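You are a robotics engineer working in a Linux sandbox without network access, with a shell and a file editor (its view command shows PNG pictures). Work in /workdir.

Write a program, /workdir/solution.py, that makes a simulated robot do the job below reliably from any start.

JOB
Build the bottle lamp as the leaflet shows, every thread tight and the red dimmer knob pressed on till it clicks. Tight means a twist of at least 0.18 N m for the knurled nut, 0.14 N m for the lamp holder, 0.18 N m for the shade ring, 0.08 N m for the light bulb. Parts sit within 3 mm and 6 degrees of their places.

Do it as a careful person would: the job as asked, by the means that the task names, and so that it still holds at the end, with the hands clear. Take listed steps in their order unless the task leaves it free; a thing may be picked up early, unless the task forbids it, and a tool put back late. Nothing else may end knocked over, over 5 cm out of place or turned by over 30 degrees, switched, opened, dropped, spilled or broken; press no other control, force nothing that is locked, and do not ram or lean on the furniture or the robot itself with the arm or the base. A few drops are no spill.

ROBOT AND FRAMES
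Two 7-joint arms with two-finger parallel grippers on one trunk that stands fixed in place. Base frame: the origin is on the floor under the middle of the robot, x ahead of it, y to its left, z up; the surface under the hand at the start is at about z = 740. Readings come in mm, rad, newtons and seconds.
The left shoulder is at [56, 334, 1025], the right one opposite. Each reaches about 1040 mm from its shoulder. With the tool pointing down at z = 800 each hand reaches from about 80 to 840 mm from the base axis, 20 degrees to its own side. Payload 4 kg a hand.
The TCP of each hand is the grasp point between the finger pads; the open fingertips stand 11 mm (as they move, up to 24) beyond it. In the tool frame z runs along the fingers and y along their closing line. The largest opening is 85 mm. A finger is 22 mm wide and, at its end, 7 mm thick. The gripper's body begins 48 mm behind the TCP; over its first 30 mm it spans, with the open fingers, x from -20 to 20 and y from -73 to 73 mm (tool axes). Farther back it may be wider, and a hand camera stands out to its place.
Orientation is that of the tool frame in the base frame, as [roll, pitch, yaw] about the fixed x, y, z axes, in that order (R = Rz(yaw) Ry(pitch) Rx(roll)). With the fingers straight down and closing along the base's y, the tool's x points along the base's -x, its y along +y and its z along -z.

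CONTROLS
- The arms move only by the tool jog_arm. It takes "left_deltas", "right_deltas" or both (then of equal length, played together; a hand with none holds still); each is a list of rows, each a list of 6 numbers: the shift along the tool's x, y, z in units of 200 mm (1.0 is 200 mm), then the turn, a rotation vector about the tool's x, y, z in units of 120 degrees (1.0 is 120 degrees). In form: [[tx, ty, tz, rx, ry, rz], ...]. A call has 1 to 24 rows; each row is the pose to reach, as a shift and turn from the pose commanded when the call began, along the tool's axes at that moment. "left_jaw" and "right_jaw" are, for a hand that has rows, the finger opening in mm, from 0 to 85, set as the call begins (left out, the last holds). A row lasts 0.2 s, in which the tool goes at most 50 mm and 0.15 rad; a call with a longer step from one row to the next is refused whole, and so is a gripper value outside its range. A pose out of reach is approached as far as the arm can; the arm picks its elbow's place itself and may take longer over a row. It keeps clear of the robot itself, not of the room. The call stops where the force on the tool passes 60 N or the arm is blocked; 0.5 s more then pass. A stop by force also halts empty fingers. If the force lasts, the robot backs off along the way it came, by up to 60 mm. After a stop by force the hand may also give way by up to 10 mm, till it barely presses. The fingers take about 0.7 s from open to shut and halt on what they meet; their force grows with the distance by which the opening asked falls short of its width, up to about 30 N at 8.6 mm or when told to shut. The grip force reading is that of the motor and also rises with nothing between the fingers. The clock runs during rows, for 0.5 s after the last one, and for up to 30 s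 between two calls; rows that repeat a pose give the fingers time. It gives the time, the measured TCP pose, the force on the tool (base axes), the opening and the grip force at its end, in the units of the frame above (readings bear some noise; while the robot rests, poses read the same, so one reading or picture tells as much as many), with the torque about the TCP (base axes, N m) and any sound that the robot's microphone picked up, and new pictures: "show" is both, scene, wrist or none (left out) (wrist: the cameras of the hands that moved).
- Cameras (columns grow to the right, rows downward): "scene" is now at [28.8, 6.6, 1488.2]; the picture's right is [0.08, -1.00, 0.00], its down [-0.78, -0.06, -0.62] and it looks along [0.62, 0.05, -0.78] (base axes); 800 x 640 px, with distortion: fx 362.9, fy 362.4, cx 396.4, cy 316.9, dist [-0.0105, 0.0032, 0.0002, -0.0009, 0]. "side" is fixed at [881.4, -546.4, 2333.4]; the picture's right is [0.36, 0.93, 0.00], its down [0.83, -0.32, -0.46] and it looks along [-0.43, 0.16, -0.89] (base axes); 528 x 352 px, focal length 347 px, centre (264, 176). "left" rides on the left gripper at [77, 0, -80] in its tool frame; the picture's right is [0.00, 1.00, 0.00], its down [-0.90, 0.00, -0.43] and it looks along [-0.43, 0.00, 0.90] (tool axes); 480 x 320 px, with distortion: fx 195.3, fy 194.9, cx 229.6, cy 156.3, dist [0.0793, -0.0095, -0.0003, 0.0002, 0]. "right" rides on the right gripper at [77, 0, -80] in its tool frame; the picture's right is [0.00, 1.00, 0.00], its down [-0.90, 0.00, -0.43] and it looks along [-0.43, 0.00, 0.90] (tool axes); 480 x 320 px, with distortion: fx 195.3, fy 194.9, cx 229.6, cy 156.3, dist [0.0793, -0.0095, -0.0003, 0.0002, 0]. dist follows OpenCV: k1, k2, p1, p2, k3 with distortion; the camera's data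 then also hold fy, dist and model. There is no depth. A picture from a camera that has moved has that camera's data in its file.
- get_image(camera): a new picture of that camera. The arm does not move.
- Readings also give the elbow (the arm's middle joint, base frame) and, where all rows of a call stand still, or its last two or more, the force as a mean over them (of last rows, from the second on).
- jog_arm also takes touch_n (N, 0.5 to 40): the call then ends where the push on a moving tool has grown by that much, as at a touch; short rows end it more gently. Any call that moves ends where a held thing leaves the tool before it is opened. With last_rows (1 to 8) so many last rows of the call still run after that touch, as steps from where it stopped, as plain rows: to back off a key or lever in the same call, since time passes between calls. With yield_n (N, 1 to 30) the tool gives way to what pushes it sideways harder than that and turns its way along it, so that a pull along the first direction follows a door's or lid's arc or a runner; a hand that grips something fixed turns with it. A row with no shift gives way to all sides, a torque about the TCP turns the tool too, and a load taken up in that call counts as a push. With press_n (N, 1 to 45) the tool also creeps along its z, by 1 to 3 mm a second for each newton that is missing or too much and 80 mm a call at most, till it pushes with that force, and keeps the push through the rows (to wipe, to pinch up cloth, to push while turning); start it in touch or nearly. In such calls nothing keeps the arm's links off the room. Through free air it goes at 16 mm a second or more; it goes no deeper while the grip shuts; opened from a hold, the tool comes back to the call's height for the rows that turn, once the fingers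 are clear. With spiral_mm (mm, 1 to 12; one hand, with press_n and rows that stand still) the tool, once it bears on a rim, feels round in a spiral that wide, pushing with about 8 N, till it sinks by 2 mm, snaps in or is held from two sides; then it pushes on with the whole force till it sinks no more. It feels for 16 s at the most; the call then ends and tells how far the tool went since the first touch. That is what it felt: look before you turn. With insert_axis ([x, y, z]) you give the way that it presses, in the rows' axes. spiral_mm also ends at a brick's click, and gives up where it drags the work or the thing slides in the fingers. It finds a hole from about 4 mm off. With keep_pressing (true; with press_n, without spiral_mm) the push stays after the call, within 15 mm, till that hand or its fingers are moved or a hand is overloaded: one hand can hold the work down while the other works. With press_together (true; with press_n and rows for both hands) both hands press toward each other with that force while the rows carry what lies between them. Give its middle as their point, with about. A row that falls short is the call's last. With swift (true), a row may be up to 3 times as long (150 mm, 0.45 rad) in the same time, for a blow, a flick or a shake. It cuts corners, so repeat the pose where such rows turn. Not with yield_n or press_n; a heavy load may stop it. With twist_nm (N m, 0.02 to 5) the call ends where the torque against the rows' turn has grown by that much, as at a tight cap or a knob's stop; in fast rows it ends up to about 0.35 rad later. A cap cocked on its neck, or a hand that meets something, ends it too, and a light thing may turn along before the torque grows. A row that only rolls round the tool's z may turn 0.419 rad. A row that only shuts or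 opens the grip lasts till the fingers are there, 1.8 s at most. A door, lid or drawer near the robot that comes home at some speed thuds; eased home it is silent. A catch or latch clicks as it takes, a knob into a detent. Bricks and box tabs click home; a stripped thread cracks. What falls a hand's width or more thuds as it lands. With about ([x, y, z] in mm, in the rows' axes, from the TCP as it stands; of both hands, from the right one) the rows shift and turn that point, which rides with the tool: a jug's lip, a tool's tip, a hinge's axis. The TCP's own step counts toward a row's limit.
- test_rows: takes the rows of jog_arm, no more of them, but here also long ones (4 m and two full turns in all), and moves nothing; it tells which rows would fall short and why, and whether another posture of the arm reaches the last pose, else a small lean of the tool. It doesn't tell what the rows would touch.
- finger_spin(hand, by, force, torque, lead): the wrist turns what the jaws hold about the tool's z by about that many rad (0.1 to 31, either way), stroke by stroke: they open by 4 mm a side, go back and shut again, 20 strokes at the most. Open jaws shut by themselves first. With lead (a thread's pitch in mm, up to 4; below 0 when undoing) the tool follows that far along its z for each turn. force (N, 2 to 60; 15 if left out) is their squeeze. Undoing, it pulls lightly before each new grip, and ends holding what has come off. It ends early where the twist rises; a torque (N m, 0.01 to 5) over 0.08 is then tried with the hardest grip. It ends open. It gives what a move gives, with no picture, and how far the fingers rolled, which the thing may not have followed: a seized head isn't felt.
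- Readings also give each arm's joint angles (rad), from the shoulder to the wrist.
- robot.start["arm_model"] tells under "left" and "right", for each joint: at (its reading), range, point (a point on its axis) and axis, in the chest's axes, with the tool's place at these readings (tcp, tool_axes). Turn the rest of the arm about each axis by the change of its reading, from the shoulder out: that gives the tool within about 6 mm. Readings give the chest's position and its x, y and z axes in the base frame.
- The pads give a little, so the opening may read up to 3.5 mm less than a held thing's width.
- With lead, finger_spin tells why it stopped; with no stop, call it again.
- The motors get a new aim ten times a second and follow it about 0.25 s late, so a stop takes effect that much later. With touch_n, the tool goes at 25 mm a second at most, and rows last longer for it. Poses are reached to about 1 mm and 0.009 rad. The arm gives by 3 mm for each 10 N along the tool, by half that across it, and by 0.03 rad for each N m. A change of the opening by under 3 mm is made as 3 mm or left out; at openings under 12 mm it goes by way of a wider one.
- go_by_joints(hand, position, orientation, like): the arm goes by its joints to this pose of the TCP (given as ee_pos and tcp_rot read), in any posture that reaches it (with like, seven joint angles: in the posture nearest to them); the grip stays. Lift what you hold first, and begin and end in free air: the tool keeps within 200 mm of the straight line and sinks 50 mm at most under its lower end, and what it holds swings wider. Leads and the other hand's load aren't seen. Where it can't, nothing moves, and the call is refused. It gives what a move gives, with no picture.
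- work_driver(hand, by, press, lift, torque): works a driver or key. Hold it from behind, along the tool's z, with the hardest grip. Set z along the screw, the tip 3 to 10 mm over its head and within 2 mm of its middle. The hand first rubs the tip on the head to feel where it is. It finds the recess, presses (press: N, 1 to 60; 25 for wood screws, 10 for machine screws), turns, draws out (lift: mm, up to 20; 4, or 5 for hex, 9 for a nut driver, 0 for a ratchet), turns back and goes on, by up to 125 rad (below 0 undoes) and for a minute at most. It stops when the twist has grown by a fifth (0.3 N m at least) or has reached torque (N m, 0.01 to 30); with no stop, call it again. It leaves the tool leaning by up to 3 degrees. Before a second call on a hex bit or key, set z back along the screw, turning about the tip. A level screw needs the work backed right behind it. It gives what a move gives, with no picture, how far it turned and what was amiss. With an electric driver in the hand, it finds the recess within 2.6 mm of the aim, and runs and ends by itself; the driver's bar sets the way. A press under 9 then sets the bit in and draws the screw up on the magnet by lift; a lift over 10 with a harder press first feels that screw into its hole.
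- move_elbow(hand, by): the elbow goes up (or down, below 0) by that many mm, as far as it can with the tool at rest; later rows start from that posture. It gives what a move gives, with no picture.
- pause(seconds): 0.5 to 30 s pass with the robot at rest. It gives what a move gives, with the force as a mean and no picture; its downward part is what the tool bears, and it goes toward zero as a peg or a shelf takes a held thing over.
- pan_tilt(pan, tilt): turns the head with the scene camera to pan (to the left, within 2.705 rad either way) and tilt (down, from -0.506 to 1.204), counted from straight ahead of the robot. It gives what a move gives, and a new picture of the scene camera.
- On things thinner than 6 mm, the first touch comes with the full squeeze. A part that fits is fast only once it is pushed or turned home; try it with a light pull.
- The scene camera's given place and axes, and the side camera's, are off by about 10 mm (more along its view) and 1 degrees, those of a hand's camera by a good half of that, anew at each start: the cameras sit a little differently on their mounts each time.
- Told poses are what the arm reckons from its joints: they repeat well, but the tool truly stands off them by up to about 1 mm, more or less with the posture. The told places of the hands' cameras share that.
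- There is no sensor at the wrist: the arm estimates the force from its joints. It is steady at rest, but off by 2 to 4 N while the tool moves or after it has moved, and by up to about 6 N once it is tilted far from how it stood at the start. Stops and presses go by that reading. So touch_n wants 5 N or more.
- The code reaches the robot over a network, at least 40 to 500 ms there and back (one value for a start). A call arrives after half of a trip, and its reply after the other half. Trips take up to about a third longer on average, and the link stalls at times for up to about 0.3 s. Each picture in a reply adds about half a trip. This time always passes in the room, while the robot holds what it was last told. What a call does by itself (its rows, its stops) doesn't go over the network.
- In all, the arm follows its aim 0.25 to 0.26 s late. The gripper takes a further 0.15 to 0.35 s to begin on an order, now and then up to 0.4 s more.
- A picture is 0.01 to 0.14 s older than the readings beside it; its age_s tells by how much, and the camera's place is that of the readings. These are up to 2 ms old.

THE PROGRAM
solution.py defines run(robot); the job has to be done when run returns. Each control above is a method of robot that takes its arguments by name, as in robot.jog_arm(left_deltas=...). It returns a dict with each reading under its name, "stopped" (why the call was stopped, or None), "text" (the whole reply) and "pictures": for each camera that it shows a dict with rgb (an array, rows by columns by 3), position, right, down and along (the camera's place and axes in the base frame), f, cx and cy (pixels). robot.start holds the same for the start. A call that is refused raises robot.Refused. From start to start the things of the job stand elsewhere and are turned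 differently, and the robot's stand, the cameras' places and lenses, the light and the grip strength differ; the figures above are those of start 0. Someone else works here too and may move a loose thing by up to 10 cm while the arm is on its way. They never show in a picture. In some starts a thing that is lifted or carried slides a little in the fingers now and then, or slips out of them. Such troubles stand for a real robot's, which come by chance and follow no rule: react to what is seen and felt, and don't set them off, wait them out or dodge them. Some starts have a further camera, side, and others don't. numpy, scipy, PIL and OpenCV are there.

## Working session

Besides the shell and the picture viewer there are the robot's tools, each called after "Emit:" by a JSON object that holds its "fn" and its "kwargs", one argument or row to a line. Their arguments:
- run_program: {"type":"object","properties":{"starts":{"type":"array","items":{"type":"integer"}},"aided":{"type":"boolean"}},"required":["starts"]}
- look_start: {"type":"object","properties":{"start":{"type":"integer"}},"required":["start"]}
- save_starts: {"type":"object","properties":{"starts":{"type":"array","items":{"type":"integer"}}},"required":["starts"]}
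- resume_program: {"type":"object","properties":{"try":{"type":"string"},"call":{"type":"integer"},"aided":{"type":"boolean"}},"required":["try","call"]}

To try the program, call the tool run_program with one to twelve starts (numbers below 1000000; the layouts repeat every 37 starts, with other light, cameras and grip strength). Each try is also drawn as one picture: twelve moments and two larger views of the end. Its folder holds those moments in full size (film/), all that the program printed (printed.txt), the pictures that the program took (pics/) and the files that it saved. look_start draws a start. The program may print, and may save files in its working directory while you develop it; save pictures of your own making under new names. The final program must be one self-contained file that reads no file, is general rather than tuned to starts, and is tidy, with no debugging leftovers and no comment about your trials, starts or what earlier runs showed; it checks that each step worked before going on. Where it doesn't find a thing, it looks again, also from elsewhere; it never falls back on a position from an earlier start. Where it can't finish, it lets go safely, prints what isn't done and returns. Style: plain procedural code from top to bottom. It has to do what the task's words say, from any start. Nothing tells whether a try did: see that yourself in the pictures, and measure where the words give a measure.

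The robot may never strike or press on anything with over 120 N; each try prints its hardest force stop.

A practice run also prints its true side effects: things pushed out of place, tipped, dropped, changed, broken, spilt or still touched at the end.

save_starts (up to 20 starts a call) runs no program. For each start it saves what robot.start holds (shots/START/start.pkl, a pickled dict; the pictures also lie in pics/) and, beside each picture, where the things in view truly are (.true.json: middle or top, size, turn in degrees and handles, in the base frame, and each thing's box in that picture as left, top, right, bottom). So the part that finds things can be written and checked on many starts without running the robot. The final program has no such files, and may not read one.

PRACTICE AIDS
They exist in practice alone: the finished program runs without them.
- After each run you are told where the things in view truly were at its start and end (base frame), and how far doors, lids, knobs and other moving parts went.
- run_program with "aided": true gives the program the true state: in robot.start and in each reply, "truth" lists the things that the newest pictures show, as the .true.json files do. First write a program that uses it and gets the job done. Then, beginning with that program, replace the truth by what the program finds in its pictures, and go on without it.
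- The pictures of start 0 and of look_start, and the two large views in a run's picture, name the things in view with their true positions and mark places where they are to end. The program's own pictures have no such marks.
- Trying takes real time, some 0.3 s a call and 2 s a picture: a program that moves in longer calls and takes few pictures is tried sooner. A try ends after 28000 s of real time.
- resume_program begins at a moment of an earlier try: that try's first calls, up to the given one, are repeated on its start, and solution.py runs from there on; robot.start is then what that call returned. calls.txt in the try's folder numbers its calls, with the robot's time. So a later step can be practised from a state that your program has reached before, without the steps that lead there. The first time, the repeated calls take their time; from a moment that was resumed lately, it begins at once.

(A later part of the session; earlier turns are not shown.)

```bash
cd /workdir && cat src/c_shapes.py src/d_vision.py
```

```text
# ---------------------------------------------------------------- the parts

def turned(*loops):
    """Section of a turned part from counter-clockwise loops of (radius, height), its middle put at height 0.

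    Each row is a corner, the step to the next one, that face's normal and the normal of the face before.
    """
    rows = []
    for loop in loops:
        corners = np.array(loop, float)
        steps = np.roll(corners, -1, 0) - corners
        normals = unit(steps[:, ::-1] * [1, -1])
        rows.append(np.hstack([corners, steps, normals, np.roll(normals, 1, 0)]))
    section = np.vstack(rows)
    section[:, 1] -= section[:, 1].max() / 2
    return section


def tube(inner, outer, height, bottom=0.0):
    return [(inner, bottom), (outer, bottom), (outer, bottom + height), (inner, bottom + height)]


def bead(radius, height, end):
    bulge = np.linspace(-1, 1, 7)
    flank = zip(np.sqrt(radius ** 2 - (radius ** 2 - end ** 2) * bulge ** 2), (bulge + 1) * height / 2)
    return [(5.6, 0), *flank, (5.6, height)]


SHAPES = {
    "foot": turned([(0, 0), (71, 0), (72, 23.6), (68.2, 28), (4.8, 28), (4.8, 229), (0, 229)]),
    "knob": turned([(3, 0), (10.3, 0), (10.4, 14.3), (8.9, 16), (0, 16), (0, 10), (3, 10)]),
    "cup": turned([(5.5, 0), (29.3, 0), (29.7, 12.7), (27.7, 12.7), (27.3, 4.5), (5.5, 4.5)]),
    "bottle": turned([(5.5, 0), (25.8, 0), (25.8, 72), (24.4, 79.7), (20.8, 86), (13, 90), (12.8, 120), (5.5, 120)]),
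    "collar": turned(tube(14.8, 18.2, 13.4)),
    "cap": turned([(14, 0), (16.8, 0), (16.8, 9.5), (10, 13), (5.4, 13), (5.4, 8), (14, 8)]),
    "yellow bead": turned(bead(16, 22, 10)),
    "spacer": turned(tube(5.5, 10.9, 10)),
    "green bead": turned(bead(13.4, 18, 8.6)),
    "nut": turned(tube(5.1, 13.2, 11)),
    "holder": turned([(5.2, 0), (12, 0), (16.4, 4.7), (16.9, 18), (20.8, 18), (20.8, 22), (13.9, 22), (13.7, 52),
                      (6.6, 52), (6.6, 33), (0, 33), (0, 8), (5.2, 8)]),
    "carrier": turned(tube(14.5, 20.4, 8.8)),
    "ring": turned(tube(14.4, 19.8, 11.8)),
    "bulb": turned([(0, 0), (2.7, 0), (5.4, 2.5), (5.4, 19), (6.8, 19.5), (19.4, 39), (21.1, 48), (19.4, 56), (14.6, 62.7),
                    (7.9, 67), (0, 69)]),
    "shade": turned([(69.3, 0), (70.3, 0), (44.4, 96), (43.4, 96)], tube(0, 8.9, 14, 102)),
}

# Ranges of redness, blueness, tint and lightness, all in logs of the board's colour.
MATERIALS = {
    "red": [(0.42, 9, -0.3, 0.7, -9, 9, -9, 9)],
    "blue": [(-9, -0.33, 0.55, 9, -9, 9, -9, 9)],
    "green": [(-9, -0.36, -9, 0.0, -9, 9, -9, 9)],
    "yellow": [(-0.09, 0.045, -9, -0.52, -9, 9, -9, 9)],
    "brass": [(0.04, 0.4, -9, -0.27, -9, 9, -9, 9), (-0.2, 0.1, -9, 0.1, -9, 9, 0.33, 9)],
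    "white": [(-9, 9, 0.13, 0.38, -0.05, 0.07, -0.7, 9)],
    "black": [(-9, 9, 0.02, 0.4, -0.09, 0.08, -9, -0.42)],
    "walnut": [(-9, 0.36, -0.25, 0.35, 0.075, 9, -9, -0.1)],
    "twine": [(0.03, 0.18, -0.33, -0.055, -9, 0.07, -9, -0.08)],
    "cream": [(-0.11, -0.03, 0.0, 0.14, -9, 9, -9, 9)],
}

# What each part is made of, and the tilts at which it can rest.
LOOKS = {
    "foot": ("walnut", (0,)), "shade": ("cream", (0, 75.5, 180)), "bottle": ("blue", (0, 90)),
    "cup": ("brass", (0, 180, 90)), "carrier": ("brass", (0, 180)), "bulb": ("white", (71, 0)),
    "holder": ("white", (103, 0, 180)), "knob": ("red", (0, 180, 90)), "green bead": ("green", (0, 90)),
    "yellow bead": ("yellow", (0, 90)), "cap": ("brass", (0, 180, 90)), "ring": ("black", (0, 90)),
    "nut": ("white", (0, 90)), "spacer": ("white", (0, 90)), "collar": ("twine", (0, 90)),
}
SYMMETRIC = ("collar", "yellow bead", "spacer", "green bead", "nut", "ring")


def half_height(name):
    return SHAPES[name][:, 1].max()


def radius_of(name):
    return SHAPES[name][:, 0].max()


def reach_along(name, axis, direction):
    """How far the part extends from its middle in a direction."""
    cosine = np.clip(axis @ direction, -1, 1)
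    return (SHAPES[name][:, :2] @ [np.sqrt(1 - cosine ** 2), cosine]).max()


def girth(section, heights):
    """The outer radius of a turned shape at these heights."""
    share = (np.asarray(heights, float)[..., None] - section[:, 1]) / np.where(section[:, 3] == 0, 1e-9, section[:, 3])
    return np.where((share >= 0) & (share <= 1), section[:, 0] + share * section[:, 2], 0).max(-1)


def slices(section):
    """Stacked cylinders (radius, bottom, top) that enclose a turned shape closely."""
    heights = np.arange(section[:, 1].min() + 0.25, section[:, 1].max(), 0.5)
    found = []
    for height, radius in zip(heights, girth(section, heights)):
        if found and max(found[-1][0], radius) - min(found[-1][3], radius) < 1.5 + 0.1 * radius:
            found[-1] = [max(found[-1][0], radius), found[-1][1], height + 0.25, min(found[-1][3], radius)]
        else:
            found.append([radius, height - 0.25, height + 0.25, radius])
    return np.array(found)[:, :3]


def spoke_points(name, place, radii):
    """Points on the four spokes of the carrier or the shade."""
    height = -2.0 if name == "carrier" else 37.0
    local = [radius * level(place["yaw"] + 90 * k) + height * UP for k in range(4) for radius in radii]
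    return place["centre"] + np.array(local) @ frame_along(place["axis"]).T


def posts_of(name, place):
    """Upright cylinders (x, y, radius, bottom, top) that enclose a part."""
    cosine = abs(place["axis"][2])
    sine = np.sqrt(max(1 - cosine ** 2, 0))
    posts = []
    for radius, bottom, top in slices(SHAPES[name]):
        cuts = np.linspace(bottom, top, 2 + int((top - bottom) * sine / 12))
        for low, high in zip(cuts, cuts[1:]):
            x, y, z = place["centre"] + place["axis"] * (low + high) / 2
            extent = (high - low) / 2 * cosine + radius * sine
            posts.append((x, y, radius + (high - low) / 2 * sine * (0.25 + 0.75 * cosine), z - extent, z + extent))
    if name == "carrier":
        posts += [(x, y, 4.0, z - 3, z + 3) for x, y, z in spoke_points(name, place, np.arange(23, 76, 7))]
        posts += [(x, y, 5.0, z - 11, z + 11) for x, y, z in spoke_points(name, place, [79])]
    return posts


# ---------------------------------------------------------------- cameras

CAMERA_PLACE = np.array([77.0, 0.0, -80.0])
CAMERA_AXES = Rotation.from_euler("YZ", [-25.5, 90], degrees=True).as_matrix()


def make_view(picture, hand, tool, width):
    return {"hand": hand, "rgb": picture["rgb"].astype(np.float32), "tool": tool, "width": width,
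            "focal": np.array([picture["f"], picture.get("fy", picture["f"])], float),
            "middle": np.array([picture["cx"], picture["cy"]], float),
            "dist": np.array(picture.get("dist", np.zeros(5)), float),
            "told": (tool[0] + tool[1] @ CAMERA_PLACE, tool[1] @ CAMERA_AXES)}


def eye_of(view, mount=None):
    """Place and axes of the camera, corrected by the error of its mount (shift, rotation vector)."""
    mount = STATE["mounts"][view["hand"]] if mount is None else mount
    position, axes = view["told"]
    return position + axes @ mount[:3], axes @ Rotation.from_rotvec(np.radians(mount[3:])).as_matrix()


def project(view, points, eye=None):
    position, axes = eye or eye_of(view)
    local = (np.asarray(points, float) - position) @ axes
    flat = np.clip(local[..., :2] / np.maximum(local[..., 2:], 1e-3), -1.9, 1.9)
    x, y, (k1, k2, p1, p2, k3) = flat[..., 0], flat[..., 1], view["dist"]
    r2 = np.minimum(x * x + y * y, 3.0)
    scale = 1 + r2 * (k1 + r2 * (k2 + r2 * k3))
    bent = np.stack([x * scale + 2 * p1 * x * y + p2 * (r2 + 2 * x * x), y * scale + p1 * (r2 + 2 * y * y) + 2 * p2 * x * y], -1)
    return bent * view["focal"] + view["middle"]


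def on_plane(view, pixels, height):
    """Where the rays of these pixels meet a level plane."""
    position, axes = eye_of(view)
    flat = cv2.undistortPoints(((np.asarray(pixels, float).reshape(-1, 1, 2) - view["middle"]) / view["focal"]), np.eye(3), view["dist"])
    rays = np.c_[flat.reshape(-1, 2), np.ones(len(flat))] @ axes.T
    return position + rays * ((height - position[2]) / np.minimum(rays[:, 2], -1e-3))[:, None]


def sample(image, pixels):
    pixels = np.asarray(pixels, np.float32)
    if pixels.size == 0:
        return np.zeros(pixels.shape[:-1] + image.shape[2:], np.float32)
    rows = pixels.reshape(-1, pixels.shape[-2], 2)
    values = cv2.remap(image, rows[..., 0], rows[..., 1], cv2.INTER_LINEAR, borderMode=cv2.BORDER_REPLICATE)
    return values.reshape(pixels.shape[:-1] + image.shape[2:])


def open_sight(view):
    """Mask of the picture: 1 where the hand itself is not in the way."""
    half, tip = view["width"] / 2, fingertip(view["width"])
    pieces = [[(11.5, half - 0.3, tip + 0.5), (11.5, half + 8, tip), (11.5, half - 0.3, tip - 40), (11.5, half + 8, tip - 40)],
              [(9, half + 7, tip - 7), (9, half + 14, tip - 9), (12, half + 17, tip - 40), (12, half, tip - 40)],
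              [(15, half + 1, tip - 38), (15, half + 30, tip - 39), (16, half / 2 + 52, tip - 66), (20, 66, -75), (20, 12, -70), (18, 9, -56)],
              [(16, 0, -47), (16, 30, -47), (20, 0, -75), (20, 30, -75)], [(34, 0, -66), (30, 30, -66), (0, 0, -66)]]
    mask = np.ones(view["rgb"].shape[:2], np.float32)
    for piece in pieces:
        for side in (-1, 1):
            corners = np.vstack([np.array(piece) * [x, side, 1] for x in (-1, 1)])
            pixels = project(view, view["tool"][0] + corners @ view["tool"][1].T)
            cv2.fillConvexPoly(mask, cv2.convexHull((pixels * 8).astype(np.int32)), 0, shift=3)
    mask[[0, 1, -2, -1]] = mask[:, [0, 1, -2, -1]] = 0
    return mask


def in_sight(view, points, blockers=()):
    """Which points lie in the picture and are hidden neither by the hand nor by these posts."""
    if "open" not in view:
        view["open"] = open_sight(view)
    seen = sample(view["open"], project(view, points)) > 0.5
    if len(blockers):
        posts = np.asarray(blockers)
        rays = eye_of(view)[0] - points
        offsets = posts[:, :2] - points[..., None, :2]
        ends = np.sort((posts[:, 3:] - points[..., None, 2:]) / (rays[..., None, 2:] + 1e-9), -1)
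        nearest = (offsets * rays[..., None, :2]).sum(-1) / ((rays[..., :2] ** 2).sum(-1, keepdims=True) + 1e-9)
        nearest = np.clip(nearest, np.maximum(ends[..., 0], 0), np.minimum(ends[..., 1], 1))
        gaps = np.linalg.norm(offsets - nearest[..., None] * rays[..., None, :2], axis=-1)
        seen &= ~((gaps < posts[:, 2]) & (ends[..., 1] > 0) & (ends[..., 0] < 1)).any(-1)
    return seen


def material_map(view, material):
    """For each pixel, how well its colour suits the material, from 0 to 1."""
    if material not in view:
        red, green, blue = np.log(cv2.GaussianBlur(view["rgb"], (0, 0), 0.6) / STATE["wood"][view["hand"]] + 0.06).transpose(2, 0, 1)
        features = ((red - green, 0.04), (blue - green, 0.07), (red - green + 0.45 * (blue - green), 0.03), (green, 0.2))
        view[material] = np.max([np.prod([np.clip(np.minimum(value - low, high - value) / soft + 0.5, 0, 1)
                                          for (value, soft), low, high in zip(features, box[::2], box[1::2])], axis=0)
                                 for box in MATERIALS[material]], axis=0).astype(np.float32)
    return view[material]


# ---------------------------------------------------------------- outlines

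def crossings(section, points, rays):
    """Distances along the rays at which they cross the surface of a turned shape (nan for none)."""
    start, step, normal = section[:, :2], section[:, 2:4], section[:, 4:6]
    rise = (normal * start).sum(1) - normal[:, 1] * points[:, 2:]
    climb = -normal[:, 1] * rays[:, 2:]
    flat = normal[:, 0] ** 2
    a = climb ** 2 - flat * (rays[:, :2] ** 2).sum(1)[:, None]
    b = rise * climb - flat * (points[:, :2] * rays[:, :2]).sum(1)[:, None]
    c = rise ** 2 - flat * (points[:, :2] ** 2).sum(1)[:, None]
    square = b * b - a * c
    root = np.sqrt(np.where(square > -1e-6, np.maximum(square, 0), np.nan))
    far = (-b + np.array([-1, 1])[:, None, None] * root) / np.where(np.abs(a) < 1e-9, 1e-9, a)
    hits = points[:, None] + far[..., None] * rays[:, None]
    offset = np.stack([np.hypot(hits[..., 0], hits[..., 1]), hits[..., 2]], -1) - start
    share = (offset * step).sum(-1) / (step ** 2).sum(1)
    real = (share >= 0) & (share <= 1) & (np.abs((offset * normal).sum(-1)) < 0.05) & (start[:, 0] + start[:, 0] + step[:, 0] > 0)
    return np.where(real, far, np.nan).transpose(1, 0, 2).reshape(len(points), -1)


def outline(view, section, centre, axis, blockers=(), spacing=2.0):
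    """Visible edges of a turned shape: points, their outward directions, and which have the background behind them."""
    eye = eye_of(view)[0]
    across = np.cross(axis, eye - centre + 1e-6)
    frame = np.array([np.cross(unit(across), axis), unit(across), axis])
    eye = frame @ (eye - centre)
    gap = spacing * np.linalg.norm(eye) / view["focal"][0]
    rows = []
    for corner, step, normal, before in section.reshape(-1, 4, 2):
        radius, height = corner
        if radius > 0:
            convex = before[0] * normal[1] - before[1] * normal[0] > 0
            angles = np.linspace(-np.pi, np.pi, int(np.clip(2 * np.pi * radius / gap, 16, 140)), endpoint=False)
            toward = np.stack([eye[0] * np.cos(angles) - radius, np.full(len(angles), eye[2] - height)], 1)
            faces = (toward @ before > 0).astype(int) + (toward @ normal > 0)
            edge = ((faces == 1) & convex) | ((faces == 2) & (before @ normal < 0.5))
            rows += [(angle, radius, height, *unit(before + normal), 1) for angle in angles[edge]]
        cosine = (normal @ [radius, height - eye[2]]) / max(normal[0] * eye[0], 1e-9)
        if normal[0] > 0.01 and abs(cosine) < 1:
            count = int(np.clip(np.linalg.norm(step) / gap * np.sqrt(1 - cosine ** 2) * eye[0] / np.linalg.norm(eye), 1, 40))
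            rows += [(side * np.arccos(cosine), *(corner + (i + 0.5) / count * step), *normal, 0)
                     for i in range(count) for side in (-1, 1)]
    angle, radius, height, out, up, rim = np.array(rows).T
    radial = np.stack([np.cos(angle), np.sin(angle), 0 * angle], 1)
    points = radial * radius[:, None] + UP * height[:, None]
    outward = radial * out[:, None] + UP * up[:, None]
    rays = unit(eye - points)
    far = crossings(section, points + 0.2 * outward, rays)
    square = unit(np.cross(np.cross(UP, radial), rays))
    outward = np.where(rim[:, None] > 0, square * np.where((square * outward).sum(1) < 0, -1, 1)[:, None], outward)
    points, outward = centre + points @ frame, outward @ frame
    keep = ~(far > 0).any(1) & in_sight(view, points, blockers)
    return points[keep], outward[keep], ~(far < 0).any(1)[keep]


def surface(view, section, centre, axis, blockers=()):
    """Visible points on the faces of a turned shape, and the share of its picture that each stands for."""
    frame = frame_along(axis).T
    eye = frame @ (eye_of(view)[0] - centre)
    gap = max(3.0, np.abs(section[:, :2]).max() / 7)
    rows = []
    for start, step, normal, _ in section.reshape(-1, 4, 2):
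        length = np.linalg.norm(step)
        count = int(np.ceil(length / gap))
        for radius, height in start + step * (np.arange(count)[:, None] + 0.5) / count:
            rows += [(angle, radius, height, *normal, radius * length / count)
                     for angle in (np.arange(14) + len(rows) % 3 / 3) * np.pi / 7]
    angle, radius, height, out, up, area = np.array(rows).T
    radial = np.stack([np.cos(angle), np.sin(angle), 0 * angle], 1)
    points, normals = radial * radius[:, None] + UP * height[:, None], radial * out[:, None] + UP * up[:, None]
    facing = (normals * unit(eye - points)).sum(1)
    front = (facing > 0.2) & (area > 0)
    points, normals, area = points[front], normals[front], (area * facing ** 2)[front]
    keep = ~(crossings(section, points + 0.2 * normals, unit(eye - points)) > 0).any(1)
    points, area = centre + points[keep] @ frame, area[keep] / area[keep].sum()
    keep = in_sight(view, points, blockers)
    return points[keep], area[keep]


def in_picture(view, points, outward):
    """Pixels of edge points and the directions across their edges."""
    eye = eye_of(view)
    pixels = project(view, points, eye)
    along = unit(project(view, points + 0.5 * np.cross(outward, unit(eye[0] - points)), eye) - pixels)
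    return pixels, np.stack([along[:, 1], -along[:, 0]], 1)


def contrast(inner, outer):
    """How different two colours are, with a change of hue counting for more than a change of light."""
    change = (inner - outer) / (0.5 * (inner + outer).mean(-1, keepdims=True) + 25)
    hue = inner / (inner.mean(-1, keepdims=True) + 15) - outer / (outer.mean(-1, keepdims=True) + 15)
    return np.sqrt(0.2 * (change ** 2).sum(-1) + (hue ** 2).sum(-1))


def trace(view, points, outward, reach):
    """Looks across an expected outline for the real one: its pixels, their directions and weights."""
    pixels, normals = in_picture(view, points, outward)
    if len(points) == 0:
        return pixels, normals, np.zeros(0)
    offsets = np.arange(-reach - 2.25, reach + 2.3, 0.25)
    lines = pixels[:, None] + offsets[:, None] * normals[:, None]
    aside = 0.7 * normals[:, None, ::-1] * [-1, 1]
    colours = (sample(view["rgb"], lines - aside) + sample(view["rgb"], lines) + sample(view["rgb"], lines + aside)) / 3
    strength, offsets = contrast(colours[:, :-6], colours[:, 6:]), offsets[3:-3]
    peaks = (strength[:, 4:-4] >= strength[:, 3:-5]) & (strength[:, 4:-4] > strength[:, 5:-3])
    liked = np.sqrt(strength[:, 4:-4]) * peaks * np.exp(-0.5 * (offsets[4:-4] / reach) ** 2)
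    best, rows = liked.argmax(1) + 4, np.arange(len(points))
    window = best[:, None] + np.arange(-4, 5)
    changes = (colours[:, :-6] - colours[:, 6:])[rows[:, None], window]
    slopes = (changes * unit(changes[:, 4:5])).sum(-1)
    slopes = np.maximum(slopes - 0.8 * slopes.max(1, keepdims=True), 0) + 1e-9
    found = (slopes * offsets[window]).sum(1) / slopes.sum(1)
    return pixels + found[:, None] * normals, normals, np.clip(strength[rows, best] / 0.15, 0, 1) * (liked.max(1) > 0)


def edge_votes(view, pixels, normals, shifts):
    """For each shift of an outline, how much of it lies on edges of the picture."""
    moved = pixels + shifts[:, None]
    strength = contrast(sample(view["rgb"], moved - 0.8 * normals), sample(view["rgb"], moved + 0.8 * normals))
    return np.tanh(strength / 0.3).mean(1)


def disc(radius, step):
    ticks = np.arange(-int(radius / step), int(radius / step) + 1) * step
    grid = np.stack(np.meshgrid(ticks, ticks), -1).reshape(-1, 2)
    return grid[np.hypot(grid[:, 0], grid[:, 1]) <= radius]


def slide(view, section, centre, axis, radius, plane=UP, blockers=()):
    """Moves a shape within a plane, by up to radius, to where its outline lies best on the picture's edges."""
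    points, outward, _ = outline(view, section, centre, axis, blockers)
    if len(points) < 6:
        return centre
    step = max(0.6 * np.linalg.norm(eye_of(view)[0] - centre) / view["focal"][0], radius / 22)
    moves = disc(radius, step) @ frame_along(plane)[:, :2].T
    middle = points.mean(0)
    votes = edge_votes(view, *in_picture(view, points, outward), project(view, middle + moves) - project(view, middle))
    return centre + moves[votes.argmax()]


def misfit(view, points, found, eye=None):
    pixels, normals, weights = found
    return ((project(view, points, eye) - pixels) * normals).sum(1) * weights


def refine(views, section, centre, axis, slack, lean=(0, 0), reaches=(2.0, 1.25), blockers=(), frame=None):
    """Fits a shape to the edges in the views.

    slack tells how far it may be from the guess along the frame's axes, lean how far it may tilt from
    the frame's z and how far it may swing round it.
    """
    guess = (np.asarray(centre, float), np.asarray(axis, float))
    frame = np.eye(3) if frame is None else frame
    pivot = unit(np.cross(frame[:, 2], guess[1]) + 1e-6 * frame[:, 0])
    sideways = np.array([pivot, np.cross(guess[1], pivot)]).T
    scale = np.r_[slack, np.radians(lean)]

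    def placed(change):
        change = change * scale
        return guess[0] + frame @ change[:3], Rotation.from_rotvec(sideways @ change[3:]).as_matrix()

    change, support = np.zeros(5), 0.0
    for reach in reaches:
        centre, turn = placed(change)
        traced = []
        for view in views:
            points, outward, _ = outline(view, section, centre, turn @ guess[1], blockers)
            if len(points) > 5:
                traced.append((view, (points - centre) @ turn, trace(view, points, outward, reach), eye_of(view)))
        if not traced:
            return guess[0], guess[1], 0.0

        def errors(change):
            centre, turn = placed(change)
            return np.concatenate([misfit(view, centre + local @ turn.T, found, eye) for view, local, found, eye in traced] + [0.7 * change])

        fit = least_squares(errors, change, loss="cauchy", f_scale=0.3 * reach, max_nfev=12)
        change = fit.x
        weights = np.concatenate([found[2] for _, _, found, _ in traced])
        support = float(np.mean(weights * (np.abs(fit.fun[:-5]) < 0.8 * weights)))
    centre, turn = placed(change)
    return centre, turn @ guess[1], support
```

```bash
cd /workdir && cat src/e_calib.py src/f_find.py
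```

```text
# ---------------------------------------------------------------- calibration

def straight_edge(view, start, end, count, outward):
    """Points along a straight edge and the directions across it, as the camera sees it."""
    points = np.linspace(start, end, count)
    across = unit(np.cross(points[-1] - points[0], eye_of(view)[0] - points))
    return points, across * np.where(across @ outward < 0, -1, 1)[:, None]


def pad_edges(view):
    """The edges of the finger pads that stand against the background."""
    position, rot = view["tool"]
    half, tip = view["width"] / 2 + 0.1, fingertip(view["width"]) + 0.5
    lines = [((-8, half, tip), (8, half, tip), 7, (0, -1, 1)), ((-11, half, tip - 33), (-11, half, tip - 4), 12, (-1, -1, 0)),
             ((8.5, half + 2, tip), (8.5, half + 5, tip), 3, (0, 0, 1))]
    edges = [straight_edge(view, position + rot @ (np.array(start) * side), position + rot @ (np.array(end) * side),
                           count, rot @ (np.array(outward) * side))
             for start, end, count, outward in lines for side in ((1, 1, 1), (1, -1, 1))]
    return tuple(np.vstack(rows) for rows in zip(*edges))


def rough_mount(views):
    """The camera's shift at which the dark finger pads fit the pictures best."""
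    best, hand = (-np.inf, None), views[0]["hand"]
    STATE["mounts"][hand] = np.zeros(6)
    edges = [pad_edges(view) for view in views]
    normals = [in_picture(view, *edge)[1] for view, edge in zip(views, edges)]
    logs = [np.log(cv2.GaussianBlur(view["rgb"].mean(2), (0, 0), 0.8) + 15) for view in views]
    for depth in np.arange(-28, 29, 2.0):
        shifts = np.c_[disc(17, 0.7), np.full(len(disc(17, 0.7)), depth)]
        votes = 0
        for view, (points, _), normal, log in zip(views, edges, normals, logs):
            pixels = project(view, points - (shifts @ view["told"][1].T)[:, None])
            votes = votes + np.tanh(2 * (sample(log, pixels + 1.5 * normal) - sample(log, pixels - 1.5 * normal))).mean(1)
        best = max(best, (votes.max(), shifts[votes.argmax()]), key=lambda entry: entry[0])
    return np.r_[best[1], 0, 0, 0]


def set_board(x, y, yaw):
    STATE["board"] = {"centre": np.array([x, y]), "axes": np.array([level(yaw)[:2], level(yaw + 90)[:2]]).T,
                      "half": np.array([170.0, 430.0])}


def on_board(x, y, z=BOARD_Z):
    """A point given from the middle of the board."""
    return np.r_[STATE["board"]["centre"] + STATE["board"]["axes"] @ [x, y], z]


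def board_edges(view):
    edges, eye = [], eye_of(view)[0]
    corners = [on_board(x * 170, y * 430) for x, y in ((1, -1), (1, 1), (-1, 1), (-1, -1))]
    for start, end in zip(corners, corners[1:] + corners[:1]):
        outward = unit(np.cross(end - start, UP))
        lower = UP * (TABLE_Z - BOARD_Z) * ((eye - start) @ outward > 0)
        points, across = straight_edge(view, start + lower, end + lower, int(np.linalg.norm(end - start) / 10), outward)
        seen = in_sight(view, points) & (np.linalg.norm(points - eye, axis=1) < 750)
        edges.append((points[seen], across[seen]))
    return tuple(np.vstack(rows) for rows in zip(*edges))


def rough_board(views):
    """Middle of the wood-coloured rectangle on the table."""
    xs, ys = np.arange(130.0, 950, 4), np.arange(-720.0, 720, 4)
    grid = np.stack([*np.meshgrid(xs, ys, indexing="ij"), np.full((len(xs), len(ys)), BOARD_Z)], -1)
    total, count = 0, 0
    for view in views:
        colours = sample(view["rgb"], project(view, grid))
        seen = in_sight(view, grid)
        total, count = total + seen * np.log((colours[..., 0] + 10) / (colours[..., 2] + 10)), count + seen
    warmth = total / np.maximum(count, 1)
    wood = (np.clip((warmth - np.percentile(warmth[count > 0], 85) + 0.2) / 0.1, -1, 1) * (count > 0)).astype(np.float32)
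    best = (-np.inf,)
    for yaw in np.arange(-8.0, 8.1, 1.0):
        local = grid[:105, :231, :2] - grid[52, 115, :2]
        inside = (np.abs(local @ level(yaw)[:2]) < 170) & (np.abs(local @ level(yaw + 90)[:2]) < 430)
        votes = cv2.filter2D(wood, -1, inside.astype(np.float32), borderType=cv2.BORDER_CONSTANT)
        row, column = np.unravel_index(votes.argmax(), votes.shape)
        best = max(best, (votes.max(), xs[row], ys[column], yaw))
    return np.array(best[1:])


def calibrate(views):
    """Finds how the hand cameras sit on their mounts, and where the board lies."""
    for hand in HANDS:
        STATE["mounts"][hand] = rough_mount([view for view in views if view["hand"] == hand and view["width"] > 25])
    values = np.r_[STATE["mounts"]["left"], STATE["mounts"]["right"], rough_board(views)]

    def adopt(values):
        STATE["mounts"].update(left=values[:6], right=values[6:12])
        set_board(*values[12:])

    for reach in (5.0, 3.0, 1.5, 1.25):
        adopt(values)
        traced, board = [], STATE["board"]
        for view in views:
            pads, rim = pad_edges(view), board_edges(view)
            traced.append((view, pads[0], trace(view, *pads, min(reach, 2.0)),
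                           np.c_[(rim[0][:, :2] - board["centre"]) @ board["axes"], rim[0][:, 2]], trace(view, *rim, reach)))

        def errors(values):
            adopt(values)
            rows = [values[:12] / np.tile([12, 12, 24, 1.2, 1.2, 1.2], 2)]
            for view, pads, pads_found, rim, rim_found in traced:
                rim = np.c_[STATE["board"]["centre"] + rim[:, :2] @ STATE["board"]["axes"].T, rim[:, 2]]
                rows += [misfit(view, pads, pads_found) * (view["width"] > 25), 0.6 * misfit(view, rim, rim_found)]
            return np.concatenate(rows)

        values = least_squares(errors, values, loss="cauchy", f_scale=0.2 * reach, max_nfev=15).x
    adopt(values)
    for view in views:
        view.pop("open", None)
    spots = np.array([on_board(x, y) for x in range(-150, 151, 15) for y in range(-410, 411, 15)])
    for hand in HANDS:
        STATE["wood"][hand] = np.median(np.vstack([sample(view["rgb"], project(view, spots))[in_sight(view, spots)]
                                                   for view in views if view["hand"] == hand]), 0)


# ---------------------------------------------------------------- finding things

def top_view(views, material, middle, half, height, blockers=()):
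    """A grid on the table and how much of a material the views show at that height above it."""
    ticks = [np.arange(-span, span + 1, 3.0) for span in half]
    flat = middle[:2] + np.stack(np.meshgrid(*ticks, indexing="ij"), -1)
    grid = np.concatenate([flat, rest_height(flat)[..., None] + height], -1)
    total, weight = 0.0, 0.02
    for view in views:
        share = in_sight(view, grid) * np.minimum(1, 350 / np.linalg.norm(grid - eye_of(view)[0], axis=-1)) ** 3
        total, weight = total + share * sample(material_map(view, material), project(view, grid)), weight + share
    return grid, (total / weight).astype(np.float32)


def find_leaflet(views):
    """The line on which the leaflet stands."""
    grid, paper = top_view(views, "white", on_board(270, 150), (210, 480), 3.0)
    local = grid[:61, :161, :2] - grid[30, 80, :2]
    best = (-np.inf,)
    for yaw in np.arange(-24.0, 24.1, 1.5):
        behind, along = local @ level(yaw)[:2], local @ level(yaw + 90)[:2]
        kernel = (np.abs(behind) < 18) * (np.abs(along) < 205) * np.sign(behind)
        votes = cv2.filter2D(paper, -1, kernel.astype(np.float32), borderType=cv2.BORDER_CONSTANT)
        best = max(best, (votes.max(), yaw, votes.argmax()))
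    STATE["leaflet"] = {"centre": grid.reshape(-1, 3)[best[2], :2], "axes": np.array([level(best[1])[:2], level(best[1] + 90)[:2]]).T}


def on_table(points):
    """Which points lie on the open part of the table."""
    x, y = np.moveaxis((points[..., :2] - STATE["board"]["centre"]) @ STATE["board"]["axes"], -1, 0)
    behind, along = np.moveaxis((points[..., :2] - STATE["leaflet"]["centre"]) @ STATE["leaflet"]["axes"], -1, 0)
    return (x > -208) & (x < 330) & (np.abs(y) < np.where(x > 70, 495, 630)) & ((behind < 0) | (np.abs(along) > 300))


def rest_height(points):
    """Height of whatever a small thing would lie on at these points."""
    heights = floor_height(points)
    if "lamp" in STATE:
        heights = np.where(np.linalg.norm(np.asarray(points)[..., :2] - STATE["lamp"][:2], axis=-1) < 70, FOOT_TOP, heights)
    return heights


def candidates(views, name, tilt, middle, half, count):
    """The places where the views best show a patch of this part's colour and size."""
    axis = np.array([np.sin(np.radians(tilt)), 0, np.cos(np.radians(tilt))])
    height = 28.0 if name == "foot" else min(reach_along(name, axis, -UP) * (1.6 if tilt in (0, 180) else 1.0), 65.0)
    size = radius_of(name) if tilt in (0, 180) else np.sqrt(radius_of(name) * half_height(name))
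    grid, shown = top_view(views, LOOKS[name][0], middle, half, height)
    ticks = np.arange(-int(size / 3 + 5), int(size / 3 + 5) + 1) * 3.0
    apart = np.hypot(ticks, ticks[:, None])
    hole = SHAPES[name][:, 0].min() if tilt in (0, 180) else 0.0
    inside, around = (apart < size) & (apart > hole - 1), (apart > size + 3) & (apart < size + 13)
    votes = cv2.filter2D(shown, -1, (inside / inside.sum() - 0.7 * around / around.sum()).astype(np.float32)) * on_table(grid)
    found = []
    while len(found) < count and votes.max() > 0.12:
        peak = grid.reshape(-1, 3)[votes.argmax()]
        found.append((float(votes.max()), peak))
        votes[np.linalg.norm(grid[..., :2] - peak[:2], axis=-1) < 1.3 * size + 6] = 0
    return found


def evidence(view, section, material, centre, axis, moves, blockers=()):
    """How much of a shape the view shows, and for each move of the shape how well its colour and its edges fit."""
    inner, areas = surface(view, section, centre, axis, blockers)
    if areas.sum() < 0.15:
        return 0.0, np.zeros(len(moves)), np.zeros(len(moves))
    points, outward, behind = outline(view, section, centre, axis, blockers, 3.0)
    if len(points) < 5:
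        return 0.0, np.zeros(len(moves)), np.zeros(len(moves))
    middle = areas @ inner / areas.sum()
    shifts = project(view, middle + moves) - project(view, middle)
    shown = material_map(view, material)
    colour = sample(shown, project(view, inner) + shifts[:, None]) @ areas / areas.sum()
    pixels, normals = in_picture(view, points, outward)
    normals *= np.sign(((project(view, points + outward) - pixels) * normals).sum(1))[:, None]
    if behind.any():
        colour *= 1 - 0.8 * sample(shown, (pixels + 3.0 * normals)[behind] + shifts[:, None]).mean(1)
    weight = areas.sum() * min(1.0, 250 / np.linalg.norm(eye_of(view)[0] - centre)) ** 2
    return weight, colour, edge_votes(view, pixels, normals, shifts)


def best_shift(views, name, centre, axis, radius, blockers):
    """Slides a part over the table to where it fits the views best."""
    moves = np.c_[disc(radius, radius / 7), np.zeros(len(disc(radius, radius / 7)))]
    total, weights = 0.0, 0.03
    for view in views:
        weight, colour, edges = evidence(view, SHAPES[name], LOOKS[name][0], centre, axis, moves, blockers)
        total, weights = total + weight * colour * (0.3 + edges), weights + weight
    return float(total.max() / weights), centre + moves[total.argmax()]


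def rating(views, name, centre, axis, blockers=()):
    """How well a part at this place explains the views, from 0 to 1, and how much of it they show."""
    total, weights = 0.0, 0.0
    for view in views:
        weight, colour, _ = evidence(view, SHAPES[name], LOOKS[name][0], centre, axis, np.zeros((1, 3)), blockers)
        if weight:
            points, outward, _ = outline(view, SHAPES[name], centre, axis, blockers)
            found = trace(view, points, outward, 1.5)
            sharp = np.mean(found[2] * (np.abs(misfit(view, points, found)) < 0.9 * found[2]))
            total, weights = total + weight * colour[0] * (0.15 + 0.85 * sharp), weights + weight
    return total / (weights + 0.03), weights


def best_views(views, name, centre, blockers, count=4):
    """The views that show most of a part."""
    probes = centre + 0.6 * radius_of(name) * np.array([UP, *[level(angle) + 0.3 * UP for angle in range(0, 360, 60)]])
    merits = [in_sight(view, probes, blockers).mean() ** 2 / np.linalg.norm(eye_of(view)[0] - centre) for view in views]
    return [views[k] for k in np.argsort(merits)[::-1][:count] if merits[k] > 0]


def settled(name, centre, axis):
    """The middle of a part that rests at this spot, and whether the ground under it is even."""
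    extent = max(radius_of(name), half_height(name) * np.hypot(*axis[:2]))
    ground = rest_height(centre + np.array([0 * UP] + [extent * level(angle) for angle in range(0, 360, 30)]))
    return np.r_[centre[:2], ground[0] + reach_along(name, axis, -UP)], np.ptp(ground) == 0


def polish(views, name, centre, axis, blockers, reaches=(2.0, 1.25)):
    """Fits a resting part to the edges; it may lean where the ground is uneven or the views call for it."""
    rest, even = settled(name, centre, axis)
    fits = []
    for start, slack, lean, price in ((rest, (3, 3, 0), (0, 8 * (abs(axis[2]) < 0.99)), 0.0), (centre, (3, 3, 3), (9, 9), 0.06 if even else 0.0)):
        fit = refine(views, SHAPES[name], start, axis, slack, lean, reaches, blockers)[:2]
        if lean[0]:
            fit = refine(views, SHAPES[name], *fit, slack, lean, reaches, blockers)[:2]
        score = rating(views, name, *fit, blockers)[0]
        fits.append((score - price, {"centre": fit[0], "axis": fit[1], "score": score}))
        if name == "foot" or (even and score > 0.7):
            break
    return max(fits, key=lambda fit: fit[0])[1]


def fit_at(views, name, spot, tilt, blockers):
    """The best fit of a part that rests with this tilt near a spot."""
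    views = best_views(views, name, spot, blockers)
    if not views:
        return None
    turns = [0] if tilt in (0, 180) else range(0, 180 if name in SYMMETRIC else 360, 20)
    radius = 5 + 0.3 * max(radius_of(name), half_height(name) * (name != "foot"))
    tries = []
    for turn in turns:
        axis = level(turn) * np.sin(np.radians(tilt)) + UP * np.cos(np.radians(tilt))
        tries.append((*best_shift(views[:3], name, settled(name, spot, axis)[0], axis, radius, blockers), axis))
    tries = sorted(tries, key=lambda entry: -entry[0])[:2]
    fits = [polish(views, name, best_shift(views, name, centre, axis, radius / 3, blockers)[1], axis, blockers)
            for score, centre, axis in tries if score > max(0.1, 0.8 * tries[0][0])]
    return max(fits, key=lambda fit: fit["score"], default=None)


def search(views, name, middle, half, blockers, count=4):
    """All fair fits of a part within a region, the best one first."""
    found = []
    for tilt in LOOKS[name][1]:
        for vote, spot in candidates(views, name, tilt, middle, half, count):
            if vote > 0.75 * max([fit["score"] for fit in found], default=0):
                found += filter(None, [fit_at(views, name, spot, tilt, blockers)])
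    return sorted(found, key=lambda fit: -fit["score"])


def spoke_yaw(views, name, place, blockers=()):
    """The turn of the four spokes about the part's axis."""
    turns = np.arange(0.0, 90.0, 1.5)
    radii = np.arange(26, 72, 4) if name == "carrier" else np.arange(14, 40, 3)
    points = np.array([spoke_points(name, dict(place, yaw=turn), radii) for turn in turns])
    votes = sum((sample(material_map(view, "brass"), project(view, points)) * in_sight(view, points, blockers)).sum(1) for view in views)
    votes = np.maximum(votes - 0.5 * (votes.max() + np.median(votes)), 0)
    return float(np.degrees(np.angle(votes @ np.exp(4j * np.radians(turns)))) / 4)
```

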